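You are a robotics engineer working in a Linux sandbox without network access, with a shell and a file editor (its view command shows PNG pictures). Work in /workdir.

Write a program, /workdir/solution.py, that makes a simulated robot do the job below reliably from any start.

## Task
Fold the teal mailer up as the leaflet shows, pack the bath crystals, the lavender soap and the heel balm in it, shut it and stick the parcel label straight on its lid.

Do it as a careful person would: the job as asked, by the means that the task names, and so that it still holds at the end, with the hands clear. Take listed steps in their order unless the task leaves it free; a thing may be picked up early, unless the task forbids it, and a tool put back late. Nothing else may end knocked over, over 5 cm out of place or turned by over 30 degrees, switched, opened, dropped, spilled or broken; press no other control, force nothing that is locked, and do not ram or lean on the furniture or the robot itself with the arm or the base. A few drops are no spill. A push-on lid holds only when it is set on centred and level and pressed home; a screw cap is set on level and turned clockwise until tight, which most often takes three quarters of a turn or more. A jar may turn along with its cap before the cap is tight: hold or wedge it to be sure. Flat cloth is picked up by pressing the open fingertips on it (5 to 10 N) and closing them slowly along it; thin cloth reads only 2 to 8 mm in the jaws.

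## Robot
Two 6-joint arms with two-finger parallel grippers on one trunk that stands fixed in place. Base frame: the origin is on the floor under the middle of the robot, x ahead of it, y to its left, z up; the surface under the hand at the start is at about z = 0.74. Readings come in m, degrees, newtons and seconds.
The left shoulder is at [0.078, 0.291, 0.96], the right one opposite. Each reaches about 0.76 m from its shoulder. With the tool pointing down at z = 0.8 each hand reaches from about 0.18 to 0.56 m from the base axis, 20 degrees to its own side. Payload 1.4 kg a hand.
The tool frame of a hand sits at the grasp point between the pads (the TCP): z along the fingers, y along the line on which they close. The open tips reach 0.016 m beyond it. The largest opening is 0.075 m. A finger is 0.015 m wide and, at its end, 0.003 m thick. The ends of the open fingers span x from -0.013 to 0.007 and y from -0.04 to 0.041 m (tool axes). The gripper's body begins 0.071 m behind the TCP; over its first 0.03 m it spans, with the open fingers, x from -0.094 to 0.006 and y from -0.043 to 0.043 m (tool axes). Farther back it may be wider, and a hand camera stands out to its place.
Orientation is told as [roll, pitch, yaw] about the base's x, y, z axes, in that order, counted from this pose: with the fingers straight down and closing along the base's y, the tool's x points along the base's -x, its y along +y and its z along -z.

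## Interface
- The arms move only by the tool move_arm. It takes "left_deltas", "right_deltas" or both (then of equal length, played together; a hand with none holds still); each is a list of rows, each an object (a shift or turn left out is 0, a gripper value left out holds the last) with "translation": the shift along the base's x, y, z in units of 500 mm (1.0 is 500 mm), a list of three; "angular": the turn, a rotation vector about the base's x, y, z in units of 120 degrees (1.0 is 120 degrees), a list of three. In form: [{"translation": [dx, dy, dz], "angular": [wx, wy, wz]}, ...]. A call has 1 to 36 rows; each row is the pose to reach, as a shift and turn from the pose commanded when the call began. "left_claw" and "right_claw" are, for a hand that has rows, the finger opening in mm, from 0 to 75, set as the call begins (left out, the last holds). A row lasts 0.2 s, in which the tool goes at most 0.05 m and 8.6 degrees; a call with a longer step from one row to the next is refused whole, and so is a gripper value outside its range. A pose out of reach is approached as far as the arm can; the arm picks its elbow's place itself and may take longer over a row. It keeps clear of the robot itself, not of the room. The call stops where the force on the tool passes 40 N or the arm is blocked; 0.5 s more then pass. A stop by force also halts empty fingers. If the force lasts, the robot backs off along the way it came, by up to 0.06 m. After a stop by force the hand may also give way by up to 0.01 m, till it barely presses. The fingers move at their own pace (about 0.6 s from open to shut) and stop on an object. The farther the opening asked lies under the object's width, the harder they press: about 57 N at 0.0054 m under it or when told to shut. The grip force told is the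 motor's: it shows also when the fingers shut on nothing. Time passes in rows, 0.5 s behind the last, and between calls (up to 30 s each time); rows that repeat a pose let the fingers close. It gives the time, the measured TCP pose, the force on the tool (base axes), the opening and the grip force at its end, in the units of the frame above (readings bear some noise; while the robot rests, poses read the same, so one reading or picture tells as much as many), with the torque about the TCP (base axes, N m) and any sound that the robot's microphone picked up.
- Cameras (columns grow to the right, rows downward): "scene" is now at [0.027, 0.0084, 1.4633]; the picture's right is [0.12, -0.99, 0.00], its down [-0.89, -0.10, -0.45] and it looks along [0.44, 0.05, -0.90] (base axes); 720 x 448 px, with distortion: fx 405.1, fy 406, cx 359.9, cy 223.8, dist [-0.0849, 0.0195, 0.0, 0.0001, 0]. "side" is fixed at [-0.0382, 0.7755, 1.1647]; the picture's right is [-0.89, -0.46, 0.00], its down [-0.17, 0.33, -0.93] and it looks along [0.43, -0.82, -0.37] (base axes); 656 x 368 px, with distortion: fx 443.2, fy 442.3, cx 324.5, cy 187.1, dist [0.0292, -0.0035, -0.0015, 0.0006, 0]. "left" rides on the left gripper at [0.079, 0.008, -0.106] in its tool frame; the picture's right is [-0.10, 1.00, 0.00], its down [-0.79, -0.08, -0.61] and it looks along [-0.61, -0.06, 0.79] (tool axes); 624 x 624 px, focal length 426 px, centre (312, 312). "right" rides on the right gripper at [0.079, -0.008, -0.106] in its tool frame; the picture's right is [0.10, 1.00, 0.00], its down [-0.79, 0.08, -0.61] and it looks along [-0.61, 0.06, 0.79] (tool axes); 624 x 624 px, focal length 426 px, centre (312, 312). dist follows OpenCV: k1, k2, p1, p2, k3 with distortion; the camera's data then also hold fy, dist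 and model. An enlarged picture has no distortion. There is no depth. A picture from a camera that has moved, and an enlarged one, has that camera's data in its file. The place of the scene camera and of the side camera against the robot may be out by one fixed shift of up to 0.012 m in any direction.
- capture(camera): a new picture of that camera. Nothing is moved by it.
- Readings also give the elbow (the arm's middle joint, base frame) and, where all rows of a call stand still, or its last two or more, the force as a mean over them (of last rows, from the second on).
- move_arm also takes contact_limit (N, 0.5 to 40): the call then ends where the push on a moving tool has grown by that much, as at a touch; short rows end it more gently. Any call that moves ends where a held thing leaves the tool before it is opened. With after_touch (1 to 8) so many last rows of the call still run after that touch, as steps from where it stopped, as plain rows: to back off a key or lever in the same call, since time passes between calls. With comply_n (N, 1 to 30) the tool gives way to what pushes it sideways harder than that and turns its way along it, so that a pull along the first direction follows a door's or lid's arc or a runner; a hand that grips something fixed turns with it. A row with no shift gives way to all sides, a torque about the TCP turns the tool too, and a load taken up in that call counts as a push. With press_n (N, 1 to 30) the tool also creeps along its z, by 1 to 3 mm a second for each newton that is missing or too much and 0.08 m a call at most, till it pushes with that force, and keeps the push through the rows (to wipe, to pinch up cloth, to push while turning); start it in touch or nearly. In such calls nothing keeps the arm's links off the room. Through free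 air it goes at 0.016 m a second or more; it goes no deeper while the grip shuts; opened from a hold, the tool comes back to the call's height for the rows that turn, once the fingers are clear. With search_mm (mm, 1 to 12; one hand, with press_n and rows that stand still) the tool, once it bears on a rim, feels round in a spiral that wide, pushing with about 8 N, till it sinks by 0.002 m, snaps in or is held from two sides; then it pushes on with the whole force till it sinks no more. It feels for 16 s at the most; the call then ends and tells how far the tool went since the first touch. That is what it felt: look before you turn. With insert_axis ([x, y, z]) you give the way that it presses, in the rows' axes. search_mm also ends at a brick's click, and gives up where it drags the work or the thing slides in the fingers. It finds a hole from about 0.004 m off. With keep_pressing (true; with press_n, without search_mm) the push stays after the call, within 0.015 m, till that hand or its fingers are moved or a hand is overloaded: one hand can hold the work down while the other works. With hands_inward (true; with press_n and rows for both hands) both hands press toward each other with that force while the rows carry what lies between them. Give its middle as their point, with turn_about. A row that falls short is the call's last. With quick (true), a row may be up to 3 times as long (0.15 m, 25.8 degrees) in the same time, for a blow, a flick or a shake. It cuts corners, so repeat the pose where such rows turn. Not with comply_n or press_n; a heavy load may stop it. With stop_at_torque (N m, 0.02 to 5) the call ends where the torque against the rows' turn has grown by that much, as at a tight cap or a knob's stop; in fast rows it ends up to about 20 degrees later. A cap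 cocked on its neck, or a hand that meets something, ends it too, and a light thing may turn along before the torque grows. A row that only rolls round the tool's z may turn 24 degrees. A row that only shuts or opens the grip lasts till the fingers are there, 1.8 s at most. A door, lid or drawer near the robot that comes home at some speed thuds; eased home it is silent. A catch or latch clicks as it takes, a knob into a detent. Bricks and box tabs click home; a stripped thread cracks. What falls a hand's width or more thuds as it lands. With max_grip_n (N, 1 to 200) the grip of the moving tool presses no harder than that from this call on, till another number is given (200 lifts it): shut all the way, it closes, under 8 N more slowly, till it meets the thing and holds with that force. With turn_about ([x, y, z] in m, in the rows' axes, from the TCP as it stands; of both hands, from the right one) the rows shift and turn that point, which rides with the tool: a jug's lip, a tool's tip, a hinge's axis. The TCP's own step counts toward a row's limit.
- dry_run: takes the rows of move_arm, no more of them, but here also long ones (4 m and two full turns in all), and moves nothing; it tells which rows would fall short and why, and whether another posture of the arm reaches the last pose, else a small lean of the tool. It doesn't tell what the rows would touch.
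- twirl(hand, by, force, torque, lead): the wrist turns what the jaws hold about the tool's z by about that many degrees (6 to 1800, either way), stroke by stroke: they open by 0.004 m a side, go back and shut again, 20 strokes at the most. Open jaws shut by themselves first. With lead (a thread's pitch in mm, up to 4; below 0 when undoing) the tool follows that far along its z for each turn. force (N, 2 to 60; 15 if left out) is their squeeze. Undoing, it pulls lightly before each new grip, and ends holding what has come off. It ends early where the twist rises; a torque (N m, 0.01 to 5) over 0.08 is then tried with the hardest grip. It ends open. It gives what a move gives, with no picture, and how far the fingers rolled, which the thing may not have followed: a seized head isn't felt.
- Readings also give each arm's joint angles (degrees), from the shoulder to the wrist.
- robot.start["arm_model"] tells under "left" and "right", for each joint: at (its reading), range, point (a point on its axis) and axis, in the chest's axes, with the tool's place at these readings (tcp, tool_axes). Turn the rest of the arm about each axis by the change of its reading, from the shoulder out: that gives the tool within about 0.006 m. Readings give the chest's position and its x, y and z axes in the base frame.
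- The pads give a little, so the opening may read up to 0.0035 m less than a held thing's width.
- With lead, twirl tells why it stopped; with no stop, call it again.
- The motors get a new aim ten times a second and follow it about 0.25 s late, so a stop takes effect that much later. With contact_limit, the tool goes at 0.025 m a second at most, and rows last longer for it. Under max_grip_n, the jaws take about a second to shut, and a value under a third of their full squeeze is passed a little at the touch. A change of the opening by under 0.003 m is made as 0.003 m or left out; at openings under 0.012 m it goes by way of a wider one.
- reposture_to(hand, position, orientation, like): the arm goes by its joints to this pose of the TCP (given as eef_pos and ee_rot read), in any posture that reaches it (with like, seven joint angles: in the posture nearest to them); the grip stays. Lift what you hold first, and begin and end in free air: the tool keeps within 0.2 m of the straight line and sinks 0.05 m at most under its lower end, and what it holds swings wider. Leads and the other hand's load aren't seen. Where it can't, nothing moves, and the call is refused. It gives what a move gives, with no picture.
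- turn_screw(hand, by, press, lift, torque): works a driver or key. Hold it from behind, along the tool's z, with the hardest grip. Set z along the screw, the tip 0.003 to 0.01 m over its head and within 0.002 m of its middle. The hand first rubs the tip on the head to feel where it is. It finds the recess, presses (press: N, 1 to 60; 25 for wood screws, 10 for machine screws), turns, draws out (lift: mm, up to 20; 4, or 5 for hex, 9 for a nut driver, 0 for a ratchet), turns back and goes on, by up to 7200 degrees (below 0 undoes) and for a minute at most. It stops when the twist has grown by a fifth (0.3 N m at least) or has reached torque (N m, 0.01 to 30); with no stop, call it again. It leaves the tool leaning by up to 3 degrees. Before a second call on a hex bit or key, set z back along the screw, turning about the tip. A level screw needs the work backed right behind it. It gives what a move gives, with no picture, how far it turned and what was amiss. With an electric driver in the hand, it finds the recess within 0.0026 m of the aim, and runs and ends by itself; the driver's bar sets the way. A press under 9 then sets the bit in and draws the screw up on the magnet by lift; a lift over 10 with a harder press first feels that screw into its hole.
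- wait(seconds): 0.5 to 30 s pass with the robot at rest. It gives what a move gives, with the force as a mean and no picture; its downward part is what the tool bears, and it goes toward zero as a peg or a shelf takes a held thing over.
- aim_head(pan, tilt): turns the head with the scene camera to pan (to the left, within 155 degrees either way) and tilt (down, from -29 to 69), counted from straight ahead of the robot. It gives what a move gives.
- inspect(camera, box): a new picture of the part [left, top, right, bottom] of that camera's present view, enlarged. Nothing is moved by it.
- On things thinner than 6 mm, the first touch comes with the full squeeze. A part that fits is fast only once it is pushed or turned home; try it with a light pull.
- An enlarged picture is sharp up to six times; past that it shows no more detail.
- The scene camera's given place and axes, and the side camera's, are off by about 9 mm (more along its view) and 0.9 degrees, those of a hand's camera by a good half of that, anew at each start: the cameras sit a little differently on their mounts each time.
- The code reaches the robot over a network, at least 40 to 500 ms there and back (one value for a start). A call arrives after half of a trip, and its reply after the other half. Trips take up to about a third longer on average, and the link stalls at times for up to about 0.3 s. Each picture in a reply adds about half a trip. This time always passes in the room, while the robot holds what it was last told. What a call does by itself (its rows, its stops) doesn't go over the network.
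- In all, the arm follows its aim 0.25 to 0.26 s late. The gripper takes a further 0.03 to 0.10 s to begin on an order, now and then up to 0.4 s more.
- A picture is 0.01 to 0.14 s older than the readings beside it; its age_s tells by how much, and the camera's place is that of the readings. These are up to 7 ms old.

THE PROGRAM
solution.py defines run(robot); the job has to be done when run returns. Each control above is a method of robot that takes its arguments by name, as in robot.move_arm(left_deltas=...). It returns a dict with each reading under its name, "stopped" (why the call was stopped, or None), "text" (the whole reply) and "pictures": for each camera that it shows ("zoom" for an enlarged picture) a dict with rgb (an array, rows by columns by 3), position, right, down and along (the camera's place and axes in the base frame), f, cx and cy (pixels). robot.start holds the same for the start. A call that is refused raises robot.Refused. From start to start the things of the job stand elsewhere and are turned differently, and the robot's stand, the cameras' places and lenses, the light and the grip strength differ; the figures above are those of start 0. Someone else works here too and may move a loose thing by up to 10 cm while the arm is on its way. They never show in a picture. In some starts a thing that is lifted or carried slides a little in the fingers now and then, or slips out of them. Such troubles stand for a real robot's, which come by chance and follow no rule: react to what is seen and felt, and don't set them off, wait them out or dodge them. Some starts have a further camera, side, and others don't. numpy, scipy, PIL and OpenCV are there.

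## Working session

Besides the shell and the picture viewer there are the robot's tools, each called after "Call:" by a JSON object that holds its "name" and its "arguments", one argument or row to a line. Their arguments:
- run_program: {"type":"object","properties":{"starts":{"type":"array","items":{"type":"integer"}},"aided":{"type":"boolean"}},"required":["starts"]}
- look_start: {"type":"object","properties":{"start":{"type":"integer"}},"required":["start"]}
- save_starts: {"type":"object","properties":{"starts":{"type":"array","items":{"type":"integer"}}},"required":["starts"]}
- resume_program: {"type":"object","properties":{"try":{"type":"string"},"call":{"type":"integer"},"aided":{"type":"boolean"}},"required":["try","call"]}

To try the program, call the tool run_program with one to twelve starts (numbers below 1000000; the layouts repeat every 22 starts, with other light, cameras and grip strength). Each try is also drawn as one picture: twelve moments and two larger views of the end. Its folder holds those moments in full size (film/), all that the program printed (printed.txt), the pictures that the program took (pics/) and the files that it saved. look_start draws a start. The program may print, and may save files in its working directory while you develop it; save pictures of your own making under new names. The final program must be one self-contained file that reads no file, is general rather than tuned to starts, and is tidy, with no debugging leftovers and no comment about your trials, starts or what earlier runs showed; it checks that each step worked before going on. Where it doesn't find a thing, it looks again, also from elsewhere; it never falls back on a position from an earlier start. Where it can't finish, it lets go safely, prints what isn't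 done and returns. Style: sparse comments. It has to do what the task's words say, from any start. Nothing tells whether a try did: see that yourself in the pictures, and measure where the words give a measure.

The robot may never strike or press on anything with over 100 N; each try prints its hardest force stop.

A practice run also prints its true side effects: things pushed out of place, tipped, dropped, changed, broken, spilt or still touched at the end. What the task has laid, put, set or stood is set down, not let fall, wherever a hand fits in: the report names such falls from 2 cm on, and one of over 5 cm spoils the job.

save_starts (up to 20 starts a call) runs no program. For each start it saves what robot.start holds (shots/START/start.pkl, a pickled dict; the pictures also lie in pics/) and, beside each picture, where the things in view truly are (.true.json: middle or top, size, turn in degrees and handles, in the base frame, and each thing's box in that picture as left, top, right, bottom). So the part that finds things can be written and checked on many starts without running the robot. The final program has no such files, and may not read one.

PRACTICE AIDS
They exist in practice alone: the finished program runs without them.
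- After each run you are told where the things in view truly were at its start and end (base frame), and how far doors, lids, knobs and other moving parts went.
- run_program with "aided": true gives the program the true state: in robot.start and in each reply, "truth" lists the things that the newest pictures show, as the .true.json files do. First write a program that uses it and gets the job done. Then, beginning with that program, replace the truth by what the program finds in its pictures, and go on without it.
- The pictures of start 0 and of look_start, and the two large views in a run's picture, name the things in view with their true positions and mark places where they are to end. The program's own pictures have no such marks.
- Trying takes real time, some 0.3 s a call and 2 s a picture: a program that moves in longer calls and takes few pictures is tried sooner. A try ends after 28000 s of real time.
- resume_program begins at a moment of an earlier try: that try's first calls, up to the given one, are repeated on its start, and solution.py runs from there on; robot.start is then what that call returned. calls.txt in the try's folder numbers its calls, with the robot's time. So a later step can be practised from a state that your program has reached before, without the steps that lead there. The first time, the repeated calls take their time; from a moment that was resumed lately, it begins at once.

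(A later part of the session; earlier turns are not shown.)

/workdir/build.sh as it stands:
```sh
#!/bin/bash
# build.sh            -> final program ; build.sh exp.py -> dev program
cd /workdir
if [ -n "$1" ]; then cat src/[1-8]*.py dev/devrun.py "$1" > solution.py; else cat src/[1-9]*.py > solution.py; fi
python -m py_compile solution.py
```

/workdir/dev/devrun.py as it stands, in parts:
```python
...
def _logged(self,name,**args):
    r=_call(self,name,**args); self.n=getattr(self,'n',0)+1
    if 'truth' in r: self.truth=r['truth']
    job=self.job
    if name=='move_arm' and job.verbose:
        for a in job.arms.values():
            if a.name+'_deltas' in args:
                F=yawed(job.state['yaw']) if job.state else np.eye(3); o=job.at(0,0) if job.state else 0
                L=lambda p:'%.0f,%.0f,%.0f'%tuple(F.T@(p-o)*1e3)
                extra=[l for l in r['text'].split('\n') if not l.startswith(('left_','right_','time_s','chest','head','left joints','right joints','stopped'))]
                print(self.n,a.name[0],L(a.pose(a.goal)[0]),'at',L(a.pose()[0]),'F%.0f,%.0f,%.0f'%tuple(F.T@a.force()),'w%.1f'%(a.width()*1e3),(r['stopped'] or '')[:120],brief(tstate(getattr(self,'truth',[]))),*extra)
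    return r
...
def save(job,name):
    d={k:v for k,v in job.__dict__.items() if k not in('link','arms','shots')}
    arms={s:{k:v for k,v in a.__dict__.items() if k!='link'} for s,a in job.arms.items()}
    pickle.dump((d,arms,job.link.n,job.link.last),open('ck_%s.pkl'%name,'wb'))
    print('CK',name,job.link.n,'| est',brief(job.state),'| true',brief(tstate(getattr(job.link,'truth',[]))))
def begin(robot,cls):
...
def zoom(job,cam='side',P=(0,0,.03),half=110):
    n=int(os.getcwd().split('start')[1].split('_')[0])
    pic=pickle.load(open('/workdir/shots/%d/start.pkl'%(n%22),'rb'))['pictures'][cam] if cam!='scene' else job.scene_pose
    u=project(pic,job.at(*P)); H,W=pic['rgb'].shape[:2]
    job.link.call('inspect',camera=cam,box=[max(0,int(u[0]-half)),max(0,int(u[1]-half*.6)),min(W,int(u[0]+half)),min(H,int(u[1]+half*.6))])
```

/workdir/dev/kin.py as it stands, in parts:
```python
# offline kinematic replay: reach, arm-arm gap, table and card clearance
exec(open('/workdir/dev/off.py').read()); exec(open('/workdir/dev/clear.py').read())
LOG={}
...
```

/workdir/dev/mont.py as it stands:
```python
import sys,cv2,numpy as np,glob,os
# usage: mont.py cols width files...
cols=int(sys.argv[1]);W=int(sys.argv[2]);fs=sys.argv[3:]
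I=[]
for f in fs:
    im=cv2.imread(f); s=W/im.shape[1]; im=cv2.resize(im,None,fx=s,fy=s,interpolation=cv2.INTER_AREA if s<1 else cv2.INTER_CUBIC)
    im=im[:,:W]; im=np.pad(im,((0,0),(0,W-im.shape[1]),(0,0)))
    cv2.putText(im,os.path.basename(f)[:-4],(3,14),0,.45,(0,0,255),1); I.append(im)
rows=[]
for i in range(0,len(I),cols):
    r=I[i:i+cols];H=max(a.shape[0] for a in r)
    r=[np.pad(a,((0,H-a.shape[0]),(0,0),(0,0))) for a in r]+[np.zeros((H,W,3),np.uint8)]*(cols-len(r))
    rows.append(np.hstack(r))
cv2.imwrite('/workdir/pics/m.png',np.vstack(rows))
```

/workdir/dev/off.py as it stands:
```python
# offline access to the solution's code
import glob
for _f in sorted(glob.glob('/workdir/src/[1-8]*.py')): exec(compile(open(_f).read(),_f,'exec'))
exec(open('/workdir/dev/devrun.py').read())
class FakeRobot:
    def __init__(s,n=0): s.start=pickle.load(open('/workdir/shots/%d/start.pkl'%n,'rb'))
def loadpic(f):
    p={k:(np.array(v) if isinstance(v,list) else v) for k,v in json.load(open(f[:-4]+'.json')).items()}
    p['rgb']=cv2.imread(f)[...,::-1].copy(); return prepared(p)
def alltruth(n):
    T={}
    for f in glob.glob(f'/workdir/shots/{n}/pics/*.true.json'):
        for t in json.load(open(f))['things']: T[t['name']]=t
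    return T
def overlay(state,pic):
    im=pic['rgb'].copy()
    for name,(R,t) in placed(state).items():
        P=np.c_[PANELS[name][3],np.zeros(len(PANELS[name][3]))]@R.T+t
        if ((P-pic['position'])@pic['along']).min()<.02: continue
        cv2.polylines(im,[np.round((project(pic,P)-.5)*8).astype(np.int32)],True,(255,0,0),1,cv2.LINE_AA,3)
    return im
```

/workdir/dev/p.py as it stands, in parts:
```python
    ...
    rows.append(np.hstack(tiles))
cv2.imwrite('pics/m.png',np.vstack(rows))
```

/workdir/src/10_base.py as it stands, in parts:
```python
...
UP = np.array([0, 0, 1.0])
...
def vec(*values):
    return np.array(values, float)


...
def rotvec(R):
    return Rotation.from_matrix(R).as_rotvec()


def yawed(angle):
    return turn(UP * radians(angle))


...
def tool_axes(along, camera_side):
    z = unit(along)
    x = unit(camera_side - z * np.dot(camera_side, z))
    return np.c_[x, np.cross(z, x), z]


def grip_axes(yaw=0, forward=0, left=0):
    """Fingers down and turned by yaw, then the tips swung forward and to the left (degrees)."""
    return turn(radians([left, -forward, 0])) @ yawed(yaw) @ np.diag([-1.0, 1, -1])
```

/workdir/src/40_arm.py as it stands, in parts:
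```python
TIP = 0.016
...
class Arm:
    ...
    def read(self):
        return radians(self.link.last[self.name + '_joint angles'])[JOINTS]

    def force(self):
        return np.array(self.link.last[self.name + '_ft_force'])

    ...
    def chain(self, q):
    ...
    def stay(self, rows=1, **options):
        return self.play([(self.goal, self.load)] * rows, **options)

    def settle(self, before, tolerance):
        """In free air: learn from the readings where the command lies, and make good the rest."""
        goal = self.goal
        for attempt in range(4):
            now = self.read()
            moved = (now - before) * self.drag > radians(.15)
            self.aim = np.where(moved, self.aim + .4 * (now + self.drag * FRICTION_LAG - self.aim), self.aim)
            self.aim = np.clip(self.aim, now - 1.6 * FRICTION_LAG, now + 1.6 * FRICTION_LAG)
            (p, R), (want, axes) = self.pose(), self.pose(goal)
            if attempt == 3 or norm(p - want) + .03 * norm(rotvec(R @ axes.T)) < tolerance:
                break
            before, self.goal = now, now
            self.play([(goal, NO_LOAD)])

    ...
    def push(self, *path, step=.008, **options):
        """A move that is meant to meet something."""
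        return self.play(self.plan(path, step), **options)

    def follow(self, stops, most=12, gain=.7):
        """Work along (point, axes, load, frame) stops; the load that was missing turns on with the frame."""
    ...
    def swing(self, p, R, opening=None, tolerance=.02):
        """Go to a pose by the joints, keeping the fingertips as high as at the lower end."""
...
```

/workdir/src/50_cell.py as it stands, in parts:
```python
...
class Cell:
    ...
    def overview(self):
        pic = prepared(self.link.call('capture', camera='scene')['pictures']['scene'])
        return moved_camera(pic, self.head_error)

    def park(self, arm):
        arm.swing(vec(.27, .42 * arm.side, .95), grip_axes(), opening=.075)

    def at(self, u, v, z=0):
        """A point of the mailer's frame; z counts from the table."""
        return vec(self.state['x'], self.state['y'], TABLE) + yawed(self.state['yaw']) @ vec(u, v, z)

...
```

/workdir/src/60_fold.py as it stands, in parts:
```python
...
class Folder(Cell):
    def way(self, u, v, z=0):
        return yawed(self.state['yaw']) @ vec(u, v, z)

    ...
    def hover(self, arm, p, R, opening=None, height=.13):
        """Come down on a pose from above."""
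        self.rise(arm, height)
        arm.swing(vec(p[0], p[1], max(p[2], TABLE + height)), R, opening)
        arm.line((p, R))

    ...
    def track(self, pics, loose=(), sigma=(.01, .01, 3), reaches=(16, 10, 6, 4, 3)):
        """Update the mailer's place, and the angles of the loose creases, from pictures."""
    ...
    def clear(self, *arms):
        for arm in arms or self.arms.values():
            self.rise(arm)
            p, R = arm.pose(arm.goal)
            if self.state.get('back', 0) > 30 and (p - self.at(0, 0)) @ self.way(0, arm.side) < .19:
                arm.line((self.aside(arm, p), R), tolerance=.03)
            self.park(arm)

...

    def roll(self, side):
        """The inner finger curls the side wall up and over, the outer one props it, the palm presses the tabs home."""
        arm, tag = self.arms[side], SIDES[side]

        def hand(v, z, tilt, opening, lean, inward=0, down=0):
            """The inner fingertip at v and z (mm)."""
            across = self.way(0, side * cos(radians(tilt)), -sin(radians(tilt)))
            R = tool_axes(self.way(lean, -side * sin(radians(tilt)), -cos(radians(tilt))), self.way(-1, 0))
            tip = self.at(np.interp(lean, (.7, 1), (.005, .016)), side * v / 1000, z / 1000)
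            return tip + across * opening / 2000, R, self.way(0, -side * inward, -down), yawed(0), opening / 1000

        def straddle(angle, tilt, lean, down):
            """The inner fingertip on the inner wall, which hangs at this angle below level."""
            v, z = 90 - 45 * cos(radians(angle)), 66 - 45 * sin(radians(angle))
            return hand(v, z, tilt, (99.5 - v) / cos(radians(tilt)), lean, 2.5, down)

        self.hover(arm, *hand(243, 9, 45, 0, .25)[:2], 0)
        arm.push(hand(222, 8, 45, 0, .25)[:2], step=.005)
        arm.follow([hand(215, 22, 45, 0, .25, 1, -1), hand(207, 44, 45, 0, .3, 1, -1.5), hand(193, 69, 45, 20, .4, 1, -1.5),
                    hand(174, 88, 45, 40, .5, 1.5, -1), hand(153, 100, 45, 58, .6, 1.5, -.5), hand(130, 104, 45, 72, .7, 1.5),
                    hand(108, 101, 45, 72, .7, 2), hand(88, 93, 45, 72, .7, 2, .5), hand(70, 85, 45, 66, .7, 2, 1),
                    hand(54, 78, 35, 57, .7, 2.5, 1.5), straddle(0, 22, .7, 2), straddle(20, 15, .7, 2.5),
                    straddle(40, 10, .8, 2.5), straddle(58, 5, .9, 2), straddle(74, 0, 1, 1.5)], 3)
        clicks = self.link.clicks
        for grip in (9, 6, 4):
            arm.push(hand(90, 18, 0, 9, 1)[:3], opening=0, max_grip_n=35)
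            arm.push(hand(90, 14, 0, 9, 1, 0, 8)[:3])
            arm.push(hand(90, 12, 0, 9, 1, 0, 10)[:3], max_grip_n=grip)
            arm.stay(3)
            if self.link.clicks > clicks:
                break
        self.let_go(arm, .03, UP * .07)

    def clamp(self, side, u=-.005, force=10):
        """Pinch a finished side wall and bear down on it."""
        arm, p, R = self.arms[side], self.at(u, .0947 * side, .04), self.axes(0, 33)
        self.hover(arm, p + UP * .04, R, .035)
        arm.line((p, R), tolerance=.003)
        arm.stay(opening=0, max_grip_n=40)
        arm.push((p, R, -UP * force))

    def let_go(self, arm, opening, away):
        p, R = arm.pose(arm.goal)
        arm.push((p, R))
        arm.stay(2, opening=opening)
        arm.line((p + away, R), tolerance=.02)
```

```bash
cd /workdir; sed -n 18,33p runs/061_start0/printed.txt | cut -c1-150
```

```text
309 l 16,89,23 at 14,84,23 F-2,1,3 w22.0  (360,17,1.0) innerL=78 outerL=90 topL=86
310 l 16,95,18 at 19,92,22 F-3,-0,6 w8.8  (362,17,0.0) innerL=110 outerL=90 topL=70
311 l 16,95,14 at 18,91,21 F-5,1,19 w8.8  (362,17,0.0) innerL=110 outerL=90 topL=70
312 l 16,95,12 at 18,92,15 F-3,-0,16 w9.5  (362,17,0.0) innerL=100 outerL=90 topL=80 heard: click, click
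313 l 16,95,12 at 18,92,15 F-4,0,15 w9.2  (362,17,0.0) innerL=100 outerL=90 topL=80
314 l 16,95,12 at 21,92,17 F-4,2,6 w9.2  (362,17,0.0) innerL=100 outerL=90 topL=80
315 l 16,95,12 at 21,91,18 F0,-1,-0 w30.1  (362,17,0.0) innerL=100 outerL=90 topL=80
316 l 16,95,82 at 19,96,82 F-0,-0,-1 w30.1  (362,17,0.0) innerL=100 outerL=90 topL=80
holder [-1.7 -0.9 11.3]
track (362,19,0.8) innerL=90 outerL=90 topL=90 0.652
CK left 326 | est (362,19,0.8) innerL=90 outerL=90 topL=90 | true (363,18,1.0) innerL=100 outerL=90 topL=80
327 l -5,95,130 at -5,97,128 F1,-1,0 w35.0  (363,18,1.0) 
328 l -5,95,80 at -6,94,79 F-1,-0,1 w35.0  (363,18,1.0) 
329 l -5,95,40 at -6,96,39 F-0,-0,1 w35.0  (363,18,1.0) 
330 l -5,95,40 at -6,96,38 F-0,1,1 w13.9  (363,18,1.0) 
331 l -5,95,40 at -8,96,37 F1,-0,11 w8.8  (363,18,1.0) 
```

```bash
cd /workdir; sed -n 34,46p runs/061_start0/printed.txt | cut -c1-330
```

```text
332 r 5,-243,130 at 5,-244,129 F0,-1,0 w0.0  (362,18,1.0) innerR=14
333 r 5,-243,9 at 5,-243,21 F-8,-3,11 w0.0  (362,18,1.0) innerR=14
334 r 5,-243,9 at 6,-243,21 F-13,-3,17 w0.0  (362,18,1.0) innerR=14
335 r 5,-243,9 at 6,-244,19 F-21,-5,26 w0.0  (362,18,1.0) innerR=14
336 r 5,-243,9 at 4,-244,21 F-2,-1,1 w0.2 stopped in row 1 (right hand): the force on the tool passed its limit at 41 N (the readings are from after the stop); th (365,17,1.0) innerR=14 stops so far: 1, the hardest at 41 N
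337 l -5,95,40 at -8,94,38 F1,1,9 w8.8  (363,17,0.0) innerR=14 left hand out of reach, approached as far as the arm can: row 2 (row 2: the arm would meet the robot's body; short by 0.003 m and 1.0 degrees) stops so far: 1, the hardest at 41 N
338 r 5,-222,8 at 10,-242,14 F-15,-12,19 w0.4  (363,17,0.0) innerR=14 stops so far: 1, the hardest at 41 N
339 r 5,-215,22 at 12,-239,16 F-5,-12,4 w0.0  (363,17,0.0) innerR=14 stops so far: 1, the hardest at 41 N
340 r 5,-207,44 at 4,-197,48 F1,-0,-1 w0.0  (363,17,0.0) innerR=14 stops so far: 1, the hardest at 41 N
341 r 5,-200,62 at 5,-192,66 F1,-1,-1 w20.0  (363,17,0.0) innerR=14 stops so far: 1, the hardest at 41 N
342 r 5,-188,74 at 4,-184,75 F2,-1,-1 w40.0  (363,17,0.0) innerR=14 stops so far: 1, the hardest at 41 N
343 r 5,-174,79 at 4,-171,77 F1,-0,-1 w58.1  (363,17,0.0) innerR=14 stops so far: 1, the hardest at 41 N
344 r 5,-155,79 at 3,-155,73 F1,0,-1 w71.9  (363,17,0.0) innerR=14 stops so far: 1, the hardest at 41 N
```

```bash
cd /workdir
cat > dev/e.py <<'E'
def run(robot):
    job=begin(robot,Folder); L,R=job.arms[1],job.arms[-1]
    job.park(R)
    L.swing(vec(.42,.2,.9),grip_axes(0,45))
    out=[]
    for z in (.76,.84,.95,1.05):
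      for y in (0,.06,.12,.16,.2,.24):
        lo,hi=.2,.42
        p0,R0,_=L.chain(L.aim)
        def ok(x):
            rows=[]
            for p in (vec(.42,y,z),vec(x,y,z)):
                A=grip_axes(0,45); sh=p-p0-(A[:,2]-R0[:,2])*TIP
                rows.append({'translation':list(sh/.5),'angular':list(degrees(rotvec(A@R0.T))/120)})
            return robot.dry_run(left_deltas=rows)['text']
        t=ok(.2)
        print(z,y,t[:230].replace('\n',' '))
E
./build.sh dev/e.py
```

```text
(no output)
```

Call:
{"name": "run_program", "arguments": {
  "starts": [4],
  "aided": true
}}

```text
start 4: the program ran to its end; ended at 7 s after 26 calls; force stops 0; side effects: none; picture: runs/062_start4/film.png
truly, at the start (base frame, m): teal mailer middle [0.464, 0.093, 0.741], turned -56.0 degrees; bath crystals middle [0.656, 0.384, 0.748], turned 33.0 degrees; teal mailer inside top [0.468, 0.095, 0.743], turned -56.0 degrees; lavender soap middle [0.532, 0.432, 0.748], turned -21.0 degrees; heel balm middle [0.447, -0.185, 0.748], turned -79.0 degrees; parcel label middle [0.682, -0.272, 0.815], turned -62.0 degrees; teal mailer left inner wall middle [0.352, 0.257, 0.741], turned to 0.0 degrees (shut 90.0, open 0.0); teal mailer left wall top middle [0.371, 0.229, 0.741], turned to 0.0 degrees (shut 90.0, open 0.0); teal mailer left outer wall middle [0.391, 0.2, 0.741], turned to -0.0 degrees (shut 90.0, open 0.0); teal mailer left back ear middle [0.469, 0.243, 0.741], turned to 0.0 degrees (shut 90.0, open 0.0); teal mailer left front ear middle [0.322, 0.142, 0.741], turned to -0.0 degrees (shut 90.0, open 0.0); teal mailer left lid wing middle [0.55, 0.286, 0.741], turned to 0.0 degrees (shut 90.0, open 0.0)
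truly, at the end (base frame, m): teal mailer middle [0.464, 0.093, 0.741], turned -56.0 degrees; bath crystals middle [0.656, 0.384, 0.748], turned 33.0 degrees; teal mailer inside top [0.468, 0.095, 0.743], turned -56.0 degrees; lavender soap middle [0.532, 0.432, 0.748], turned -21.0 degrees; heel balm middle [0.447, -0.185, 0.748], turned -79.0 degrees; parcel label middle [0.682, -0.272, 0.815], turned -62.0 degrees; teal mailer left outer wall middle [0.391, 0.2, 0.741], turned to -0.0 degrees (shut 90.0, open 0.0); teal mailer left wall top middle [0.371, 0.229, 0.741], turned to 0.0 degrees (shut 90.0, open 0.0); teal mailer left back ear middle [0.469, 0.243, 0.741], turned to 0.0 degrees (shut 90.0, open 0.0); teal mailer left inner wall middle [0.352, 0.257, 0.741], turned to 0.0 degrees (shut 90.0, open 0.0); teal mailer left front ear middle [0.322, 0.142, 0.741], turned to -0.0 degrees (shut 90.0, open 0.0); teal mailer back wall middle [0.539, 0.144, 0.741], turned to -0.0 degrees (shut 90.0, open 0.0); teal mailer left lid wing middle [0.55, 0.286, 0.741], turned to 0.0 degrees (shut 90.0, open 0.0); teal mailer front wall middle [0.39, 0.042, 0.741], turned to 0.0 degrees (shut 90.0, open 0.0); teal mailer lid middle [0.612, 0.194, 0.741], turned to -0.0 degrees (shut 90.0, open 0.0); teal mailer right outer wall middle [0.538, -0.014, 0.741], turned to -0.0 degrees (shut 90.0, open 0.0)
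truly, parts that move: teal mailer left inner wall turns from 90 (shut) to 0 (open) degrees: 0 at the start, 0 to 0 on the way, 0 at the end; teal mailer left wall top turns from 90 (shut) to 0 (open) degrees: 0 at the start, 0 to 0 on the way, 0 at the end; teal mailer left outer wall turns from 90 (shut) to 0 (open) degrees: -0 at the start, -0 to -0 on the way, -0 at the end; teal mailer left back ear turns from 90 (shut) to 0 (open) degrees: 0 at the start, 0 to 0 on the way, 0 at the end; teal mailer left front ear turns from 90 (shut) to 0 (open) degrees: -0 at the start, -0 to -0 on the way, -0 at the end; teal mailer left lid wing turns from 90 (shut) to 0 (open) degrees: 0 at the start, 0 to 0 on the way, 0 at the end; teal mailer back wall turns from 90 (shut) to 0 (open) degrees: -0 at the start, -0 to -0 on the way, -0 at the end; teal mailer front wall turns from 90 (shut) to 0 (open) degrees: 0 at the start, 0 to 0 on the way, 0 at the end
0.76 0 left hand would fall short: row 2 (row 2: the arm would meet the robot's body; short by 0.133 m and 0.0 degrees; no clear posture reaches the last pose from here)
0.76 0.06 left hand would fall short: row 2 (row 2: the arm would meet the robot's body; short by 0.133 m and 0.0 degrees; no clear posture reaches the last pose from here)
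0.76 0.12 left hand would fall short: row 2 (row 2: the arm would meet the robot's body; short by 0.133 m and 0.0 degrees; no clear posture reaches the last pose from here)
0.76 0.16 left hand would fall short: row 2 (row 2: the arm would meet the robot's body; short by 0.132 m and 0.0 degrees; no clear posture reaches the last pose from here)
0.76 0.2 left hand would fall short: row 2 (row 2: the arm would meet the robot's body; short by 0.132 m and 0.0 degrees; no clear posture reaches the last pose from here)
0.76 0.24 left hand would fall short: row 2 (row 2: the arm would meet the robot's body; short by 0.133 m and 0.0 degrees; no clear posture reaches the last pose from here)
0.84 0 every row is in reach
0.84 0.06 every row is in reach
0.84 0.12 every row is in reach
0.84 0.16 every row is in reach
0.84 0.2 left hand would fall short: row 2 (row 2: the arm would meet the robot's body; short by 0.07 m and 0.0 degrees; no clear posture reaches the last pose from here; it does with the tool turned by [0.0, 15.0, 0.0] degrees about the b
0.84 0.24 left hand would fall short: row 2 (row 2: the arm would meet the robot's body; short by 0.074 m and 0.0 degrees; no clear posture reaches the last pose from here; it does with the tool turned by [15.0, 21.0, 15.0] degrees about th
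0.95 0 every row is in reach
0.95 0.06 every row is in reach
0.95 0.12 every row is in reach
0.95 0.16 every row is in reach
0.95 0.2 every row is in reach
0.95 0.24 left hand would fall short: row 2 (row 2: the arm would meet the robot's body; short by 0.078 m and 0.0 degrees; no clear posture reaches the last pose from here; it does with the tool turned by [0.0, 15.0, 0.0] degrees about the 
1.05 0 every row is in reach
1.05 0.06 every row is in reach
1.05 0.12 every row is in reach
1.05 0.16 every row is in reach
1.05 0.2 every row is in reach
1.05 0.24 every row is in reach
```

```bash
cd /workdir
for r in 026 040 044 045; do echo "== $r"; sed -n '/^RESUME/,$p' runs/${r}_start0/solution.py; grep -h "CK\|track" runs/${r}_start0/printed.txt | cut -c1-170; done
```

```text
== 026
RESUME='018_start0/ck_cal.pkl'
def run(robot):
    job=begin(robot,Folder); L,R=job.arms[1],job.arms[-1]
    L.load=R.load=NO_LOAD
    job.verbose=True
    job.slide(.39,.03,15)
    job.verbose=False;job.park(L); job.park(R); job.track([job.overview()],reaches=(24,16,10,6,4,3))
    job.slide(.39,.03,0)
    job.verbose=False;job.park(L); job.park(R); job.track([job.overview()]); save(job,'slid')
    job.hold(R,job.at(.035,-.122,CARD),job.axes())
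    job.track([job.overview()]); save(job,'hold')
    job.verbose=True
    job.fold_flat(L,job.at(-.059,.055),job.way(-1,0),.063,job.way(0,1))
    job.overview(); zoom(job); save(job,'front')
    A=job.axes(-90)
    job.hover(L,job.at(-.03,.055,.045),A,0)
    L.push(*[(job.at(-.059-.045*cos(radians(a)),.055,.045*sin(radians(a))+.003),A) for a in range(110,-1,-10)])
    L.push((job.at(-.104,.055,.003),A,-UP*5))
    L.push(*[(job.at(-.059-.045*cos(radians(a)),.055,.045*sin(radians(a))+.003),A) for a in range(10,130,10)])
    zoom(job)
track (377,28,9.9)  0.983
track (382,30,4.4)  0.976
CK slid 81 | est (382,30,4.4)  | true (384,29,4.0) 
track (382,30,4.5)  0.850
CK hold 87 | est (382,30,4.5)  | true (384,29,4.0) 
CK front 99 | est (382,30,4.5)  | true (387,31,3.0) 
== 040
RESUME='026_start0/ck_slid.pkl'
def run(robot):
    job=begin(robot,Folder); L,R=job.arms[1],job.arms[-1]
    for a in (L,R): a.load=NO_LOAD
    job.state.update(x=.384,y=.029,yaw=4)
    for a in (L,R): job.rise(a); job.park(a)
    job.track([job.overview()])
    job.verbose=True
    F=lambda:(job.at(-.059,.06),job.way(-1,0),.063,job.way(0,1))
    job.pry(L,*F())
    job.verbose=False
    job.rise(L); job.park(L)
    job.track([job.overview()],['front'])
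    save(job,'pried')
    job.verbose=True
    job.pin(-1,.052)
    job.turn_over(L,*F(),job.way(0,-.3))
    job.verbose=False
    job.rise(L); job.park(L)
    job.state['front']=85
    job.track([job.overview()],['front'])
    save(job,'front')
track (382,30,4.5)  0.976
track (384,30,4.3) front=16 0.979
CK pried 98 | est (384,30,4.3) front=16 | true (386,29,4.0) 
track (391,35,1.1) front=85 0.635
CK front 129 | est (391,35,1.1) front=85 | true (393,34,1.0) front=36
== 044
RESUME='040_start0/ck_pried.pkl'
def run(robot):
    job=begin(robot,Folder); L,R=job.arms[1],job.arms[-1]
    job.pin(-1,.052)
    job.turn_over(L,job.at(-.059,.05),job.way(-1,0),.063,.19,job.way(0,1),job.way(0,-.3),end=141,dwell=25)
    job.rise(L); job.park(L); job.rise(R); job.park(R)
    job.state['front']=85
    job.track([job.overview()],['front','front earL','front earR'])
    save(job,'front')
    job.pin(-1,.02,.13)
    job.verbose=True
    job.twist(L,'front earL',(-.089,.135),152)
    job.verbose=False
    job.rise(L); job.park(L); job.rise(R); job.park(R)
    job.pin(1,.02,.13)
    job.verbose=True
    job.twist(R,'front earR',(-.089,-.135),152)
    job.verbose=False
    job.rise(L); job.park(L); job.rise(R); job.park(R)
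    job.track([job.overview()],['front','front earL','front earR'])
    save(job,'ears')
track (378,27,1.4) front=88 0.983
CK front 127 | est (378,27,1.4) front=88 | true (379,26,1.0) 
track (369,23,1.8) front=91 feL=97 feR=97 0.977
CK ears 174 | est (369,23,1.8) front=91 feL=97 feR=97 | true (370,22,1.0) feL=91 feR=92
== 045
RESUME='044_start0/ck_ears.pkl'
def run(robot):
    job=begin(robot,Folder); L,R=job.arms[1],job.arms[-1]
    job.state.update({'front':84,'front earL':91,'front earR':91})
    job.verbose=True
    job.back_ear(1)
    job.verbose=False
    save(job,'bl')
    job.back_ear(-1)
    save(job,'br')
track (369,24,2.0) beL=14 front=84 feL=91 feR=91 0.880
track (364,19,0.0) beL=97 front=84 feL=91 feR=91 0.956
CK bl 214 | est (364,19,0.0) beL=97 front=84 feL=91 feR=91 | true (365,18,0.0) beL=94 feL=91 feR=92
track (364,18,-0.1) beL=97 beR=14 front=84 feL=91 feR=91 0.901
track (359,21,1.6) beL=97 beR=98 front=84 feL=91 feR=91 0.954
CK br 254 | est (359,21,1.6) beL=97 beR=98 front=84 feL=91 feR=91 | true (360,20,1.0) beL=94 feL=91 feR=91
```

```bash
cd /workdir; python - <<'E'
s=open('/workdir/src/40_arm.py').read()
s=s.replace('''        for attempt in range(4):
            now = self.read()
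''','''        for attempt in range(4):
            if norm(self.force()) > 7:
                break
            now = self.read()
''')
open('/workdir/src/40_arm.py','w').write(s)
s=open('/workdir/src/60_fold.py').read()
a=s.index("    def roll(")
b=s.index("    def clamp(")
s=s[:a]+'''    def roll(self, side):
        """The inner finger curls the side wall up and over, the outer one props it, the palm presses the tabs home."""
        arm = self.arms[side]

        def hand(v, z, tilt, opening, inward=0, down=0, lean=.8):
            """The inner fingertip at v and z (mm)."""
            across = self.way(0, side * cos(radians(tilt)), -sin(radians(tilt)))
            R = tool_axes(self.way(lean, -side * sin(radians(tilt)), -cos(radians(tilt))), self.way(-1, 0))
            tip = self.at(.012, side * v / 1000, z / 1000)
            return tip + across * opening / 2000, R, self.way(0, -side * inward, -down), yawed(0), opening / 1000

        def straddle(angle, tilt, down, lean=.8):
            """The inner fingertip on the inner wall, which hangs at this angle below level."""
            v, z = 90 - 45 * cos(radians(angle)), 66 - 45 * sin(radians(angle))
            return hand(v, z, tilt, (99.5 - v) / cos(radians(tilt)), 2.5, down, lean)

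        self.hover(arm, *hand(243, 8, 45, 0)[:2], 0)
        arm.push(hand(220, 7, 45, 0)[:2], step=.005)
        arm.follow([hand(214, 22, 45, 0, 1, -1), hand(207, 44, 45, 0, 1, -1.5), hand(193, 69, 45, 20, 1, -1.5),
                    hand(174, 88, 45, 40, 1.5, -1), hand(153, 100, 45, 58, 1.5, -.5), hand(130, 104, 45, 72, 1.5),
                    hand(108, 101, 45, 72, 2), hand(88, 93, 45, 72, 2, .5), hand(70, 85, 45, 66, 2, 1),
                    hand(54, 78, 35, 57, 2.5, 1.5), straddle(0, 22, 2), straddle(20, 15, 2.5),
                    straddle(40, 10, 2.5), straddle(58, 5, 2, .9), straddle(74, 0, 1.5, 1)], 3)
        clicks = self.link.clicks
        for grip in (9, 6, 4):
            arm.push(hand(90, 18, 0, 9, lean=1)[:3], opening=0, max_grip_n=35)
            arm.push(hand(90, 14, 0, 9, 0, 8, 1)[:3])
            arm.push(hand(90, 12, 0, 9, 0, 10, 1)[:3], max_grip_n=grip)
            arm.stay(3)
            if self.link.clicks > clicks:
                break
        arm.push(hand(86, 7, 0, 16, 0, 11, 1)[:3], opening=.016, max_grip_n=200)
        arm.stay(2)
        self.let_go(arm, .03, UP * .07)

'''+s[b:]
open('/workdir/src/60_fold.py','w').write(s)
E
cat > dev/e.py <<'E'
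RESUME='061_start0/ck_left.pkl'
ONLY=['topR','outerR','innerR']
def run(robot):
    job=begin(robot,Folder); L,R=job.arms[1],job.arms[-1]
    job.clamp(1,.005)
    job.verbose=True
    job.roll(-1)
    job.verbose=False
    job.clear(R)
    job.let_go(L,.035,UP*.05)
    job.clear()
    job.state.update({'outerR':90,'topR':90,'innerR':90})
    job.track([job.overview()])
    ONLY[:]=['topR','outerR','innerR','topL','innerL','front','back','lid']
    save(job,'walls')
E
sed -i "s/'stopped'))\]/'stopped','stops so'))]/" dev/devrun.py
./build.sh dev/e.py
```

```text
(no output)
```

Call:
{"name": "resume_program", "arguments": {
  "try": "061_start0",
  "call": 326,
  "aided": true
}}

```text
start 0: the program ran to its end; ended at 917 s after 47 calls; force stops 0; side effects: none; picture: runs/063_start0/film.png
truly, at the start (base frame, m): teal mailer middle [0.345, 0.034, 0.741], turned -94.0 degrees; bath crystals middle [0.48, 0.276, 0.748], turned -140.0 degrees; teal mailer inside top [0.349, 0.034, 0.743], turned -94.0 degrees; lavender soap middle [0.407, 0.4, 0.748], turned 60.0 degrees; heel balm middle [0.299, -0.25, 0.748], turned -10.0 degrees; parcel label middle [0.506, -0.308, 0.815], turned -117.0 degrees; teal mailer right front ear middle [0.249, -0.081, 0.741], turned to -0.0 degrees (shut 90.0, open 0.0); teal mailer right outer wall middle [0.338, -0.096, 0.741], turned to -0.0 degrees (shut 90.0, open 0.0); teal mailer right wall top middle [0.335, -0.13, 0.741], turned to 0.0 degrees (shut 90.0, open 0.0); teal mailer front wall middle [0.255, 0.04, 0.741], turned to 0.0 degrees (shut 90.0, open 0.0); teal mailer left front ear middle [0.264, 0.161, 0.741], turned to -0.0 degrees (shut 90.0, open 0.0); teal mailer left outer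 wall middle [0.353, 0.164, 0.741], turned to -0.0 degrees (shut 90.0, open 0.0); teal mailer right inner wall middle [0.333, -0.165, 0.741], turned to 0.0 degrees (shut 90.0, open 0.0); teal mailer left wall top middle [0.356, 0.199, 0.741], turned to 0.0 degrees (shut 90.0, open 0.0); teal mailer left inner wall middle [0.358, 0.233, 0.741], turned to 0.0 degrees (shut 90.0, open 0.0); teal mailer right back ear middle [0.427, -0.092, 0.741], turned to 0.0 degrees (shut 90.0, open 0.0)
truly, at the end (base frame, m): teal mailer middle [0.364, 0.021, 0.741], turned -89.0 degrees; bath crystals middle [0.48, 0.276, 0.748], turned -140.0 degrees; teal mailer inside top [0.368, 0.021, 0.743], turned -89.0 degrees; lavender soap middle [0.407, 0.4, 0.748], turned 60.0 degrees; heel balm middle [0.299, -0.25, 0.748], turned -10.0 degrees; parcel label middle [0.506, -0.308, 0.815], turned -117.0 degrees; teal mailer left lid wing middle [0.422, 0.133, 0.863], turned to 0.6 degrees (shut 90.0, open 0.0); label feeder middle [0.536, -0.324, 0.777], turned -117.0 degrees; teal mailer left wall top middle [0.362, 0.116, 0.805], turned to 79.4 degrees (shut 90.0, open 0.0); teal mailer left front ear middle [0.329, 0.115, 0.772], turned to 89.5 degrees (shut 90.0, open 0.0); teal mailer left outer wall middle [0.362, 0.12, 0.773], turned to 89.6 degrees (shut 90.0, open 0.0); teal mailer left inner wall middle [0.362, 0.113, 0.775], turned to 99.9 degrees (shut 90.0, open 0.0); teal mailer left back ear middle [0.395, 0.117, 0.772], turned to 89.5 degrees (shut 90.0, open 0.0); teal mailer right lid wing middle [0.427, -0.088, 0.863], turned to 1.1 degrees (shut 90.0, open 0.0); teal mailer right wall top middle [0.366, -0.074, 0.805], turned to 89.5 degrees (shut 90.0, open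 0.0); teal mailer right front ear middle [0.333, -0.075, 0.772], turned to 89.5 degrees (shut 90.0, open 0.0)
truly, parts that move: teal mailer right front ear turns from 90 (shut) to 0 (open) degrees: -0 at the start, -0 to 91.3 on the way, 89.5 at the end; teal mailer right outer wall turns from 90 (shut) to 0 (open) degrees: -0 at the start, -0 to 90.4 on the way, 89.6 at the end; teal mailer right wall top turns from 90 (shut) to 0 (open) degrees: 0 at the start, 0 to 98.7 on the way, 89.5 at the end; teal mailer front wall turns from 90 (shut) to 0 (open) degrees: 0 at the start, 0 to 89.2 on the way, 89.2 at the end; teal mailer left front ear turns from 90 (shut) to 0 (open) degrees: -0 at the start, -0 to 92.1 on the way, 89.5 at the end; teal mailer left outer wall turns from 90 (shut) to 0 (open) degrees: -0 at the start, -0 to 90.6 on the way, 89.6 at the end; teal mailer right inner wall turns from 90 (shut) to 0 (open) degrees: 0 at the start, 0 to 109.2 on the way, 89.9 at the end; teal mailer left wall top turns from 90 (shut) to 0 (open) degrees: 0 at the start, 0 to 91.7 on the way, 79.4 at the end
  (363,19,1.0) innerR=25 outerR=11 topR=7
337 r 12,-200,62 at 15,-201,64 F0,-1,-2 w19.8  (363,19,1.0) innerR=29 outerR=19 topR=9
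338 r 12,-188,74 at 14,-188,75 F0,-0,-2 w39.8  (363,19,1.0) innerR=30 outerR=32 topR=10
339 r 12,-174,79 at 12,-173,80 F-0,-2,0 w57.9  (363,19,1.0) innerR=32 outerR=44 topR=11
340 r 12,-155,79 at 9,-155,75 F-0,-1,2 w71.7  (363,19,1.0) innerR=29 outerR=60 topR=9
341 r 12,-133,76 at 8,-131,73 F-1,-3,1 w71.7  (363,19,1.0) innerR=24 outerR=78 topR=7
342 r 12,-113,68 at 10,-112,67 F-1,-3,1 w71.7  (363,19,1.0) innerR=25 outerR=90 topR=8
343 r 12,-93,62 at 11,-97,59 F-1,-5,4 w65.8  (363,19,1.0) innerR=34 outerR=90 topR=35
344 r 12,-77,62 at 16,-75,66 F-1,-3,0 w56.8  (363,19,1.0) innerR=36 outerR=90 topR=43
345 r 12,-72,55 at 15,-70,58 F-0,-2,2 w59.8  (363,19,1.0) innerR=36 outerR=90 topR=58
346 r 12,-74,44 at 13,-72,45 F-1,-2,3 w53.9  (363,20,1.0) innerR=37 outerR=90 topR=77
347 r 12,-78,33 at 10,-76,31 F-1,-2,2 w44.0  (363,20,1.0) innerR=36 outerR=90 topR=98
348 r 12,-83,26 at 11,-80,27 F0,-1,4 w32.6  (363,20,1.0) innerR=51 outerR=90 topR=99
349 r 12,-89,23 at 11,-85,26 F-2,-3,6 w23.5  (363,21,1.0) innerR=62 outerR=90 topR=98
350 r 12,-95,18 at 15,-87,26 F-6,-3,9 w21.6  (364,21,1.0) innerR=71 outerR=90 topR=92
351 r 12,-95,14 at 13,-88,25 F-7,-3,20 w20.7  (364,21,1.0) innerR=75 outerR=90 topR=89
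352 r 12,-95,12 at 14,-88,22 F-6,-0,18 w22.0  (364,21,1.0) innerR=75 outerR=90 topR=89
353 r 12,-95,12 at 15,-88,21 F-7,-1,19 w22.0  (364,21,1.0) innerR=75 outerR=89 topR=89
354 r 12,-95,18 at 17,-93,23 F-1,1,-2 w8.8  (364,21,1.0) innerR=109 outerR=90 topR=71
355 r 12,-95,14 at 16,-93,21 F-5,-1,16 w8.8  (364,21,1.0) innerR=109 outerR=90 topR=71
356 r 12,-95,12 at 15,-93,15 F-2,1,15 w9.5  (364,21,1.0) innerR=98 outerR=90 topR=83 heard: click, click
357 r 12,-95,12 at 15,-93,15 F-1,-0,15 w9.5  (364,21,1.0) innerR=97 outerR=90 topR=83
358 r 12,-94,7 at 14,-90,13 F-4,-2,22 w16.5  (364,21,1.0) innerR=90 outerR=90 topR=89
359 r 12,-94,7 at 14,-90,13 F-4,-1,21 w16.5  (364,21,1.0) innerR=90 outerR=90 topR=89
360 r 12,-94,7 at 17,-89,16 F-4,-1,8 w16.5  (364,21,1.0) innerR=90 outerR=90 topR=89
361 r 12,-94,7 at 17,-88,15 F-4,-0,7 w30.4  (364,21,1.0) innerR=90 outerR=90 topR=90
362 r 12,-94,77 at 15,-93,78 F-0,-0,-2 w30.4  (364,21,1.0) innerR=90 outerR=90 topR=90
track (364,22,1.6) innerR=90 outerR=90 topR=90 0.913
CK walls 373 | est (364,22,1.6) back=90 front=90 innerL=90 innerR=90 outerR=90 topL=90 topR=90 | true (364,21,1.0) innerL=100 topL=79 topR=90
```

```bash
cd /workdir
cat > dev/t.py <<'E'
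exec(open('/workdir/dev/off.py').read())
tiles=[]
for n in range(20):
    row=[]
    for name in ('bath crystals','lavender soap','heel balm','parcel label'):
        best=None
        for f in glob.glob(f'/workdir/shots/{n}/pics/*scene.true.json'):
            for t in json.load(open(f))['things']:
                if t['name']==name and 'box' in t: best=(f,t)
        im=np.zeros((90,90,3),np.uint8)
        if best:
            b=best[1]['box']; c=((b[0]+b[2])/2,(b[1]+b[3])/2)
            im=cv2.resize(cv2.getRectSubPix(cv2.imread(best[0].replace('.true.json','.png')),(60,60) if name!='parcel label' else (110,110),c),(90,90))
        row.append(im)
    tiles.append(np.hstack(row))
cv2.imwrite('pics/m.png',np.vstack([np.hstack(tiles[i:i+4]) for i in range(0,20,4)]))
for n in range(20):
    T=alltruth(n); print(n,[T[k]['size'] for k in ('bath crystals','lavender soap','heel balm','label feeder') if k in T],[k for k in T if 'mailer' not in k and k not in('bath crystals','lavender soap','heel balm','label feeder','parcel label')])
E
python dev/t.py | cut -c1-150 | sort -k2 | uniq -f1 -c
```

```text
      5 12 [[0.085, 0.052, 0.016], [0.075, 0.048, 0.017], [0.07, 0.04, 0.016], [0.12, 0.118, 0.075]] []
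     15 0 [[0.085, 0.052, 0.016], [0.075, 0.048, 0.017], [0.07, 0.04, 0.016]] []
```

View /workdir/pics/m.png

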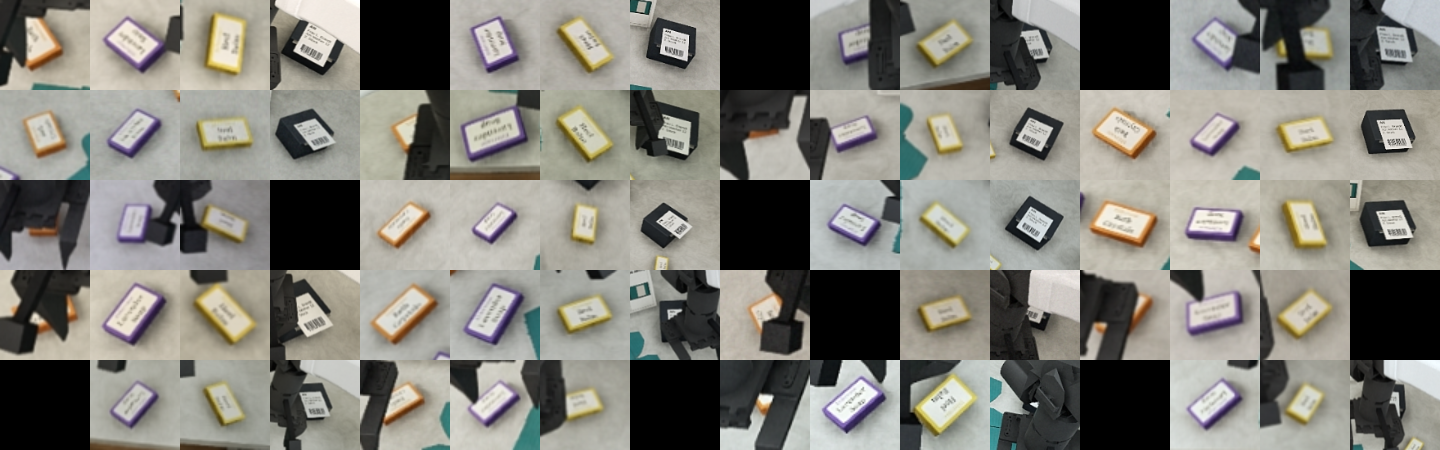

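```bash
cd /workdir; python - <<'E'
import glob,cv2,json
# find zooms that look at the leaflet (early runs)
for f in sorted(glob.glob('runs/00[2-9]*/pics/*zoom.png'))[:14]:
    im=cv2.imread(f); print(f,im.shape,im.mean().round())
E
python dev/mont.py 4 400 $(ls runs/00[2-4]*/pics/*zoom.png | head -12)
```

```text
runs/002_start11/pics/001_zoom.png (450, 720, 3) 146.0
runs/002_start11/pics/002_zoom.png (450, 720, 3) 153.0
runs/002_start11/pics/003_zoom.png (450, 720, 3) 147.0
runs/002_start11/pics/004_zoom.png (450, 720, 3) 154.0
runs/002_start11/pics/005_zoom.png (450, 720, 3) 145.0
runs/002_start11/pics/006_zoom.png (450, 720, 3) 118.0
runs/002_start11/pics/007_zoom.png (450, 720, 3) 122.0
runs/002_start11/pics/008_zoom.png (450, 720, 3) 124.0
runs/002_start11/pics/009_zoom.png (450, 720, 3) 77.0
runs/002_start11/pics/010_zoom.png (450, 720, 3) 108.0
runs/003_start11/pics/010_zoom.png (373, 656, 3) 103.0
runs/003_start11/pics/013_zoom.png (373, 656, 3) 97.0
runs/003_start11/pics/015_zoom.png (373, 656, 3) 105.0
runs/003_start11/pics/018_zoom.png (373, 656, 3) 104.0
```

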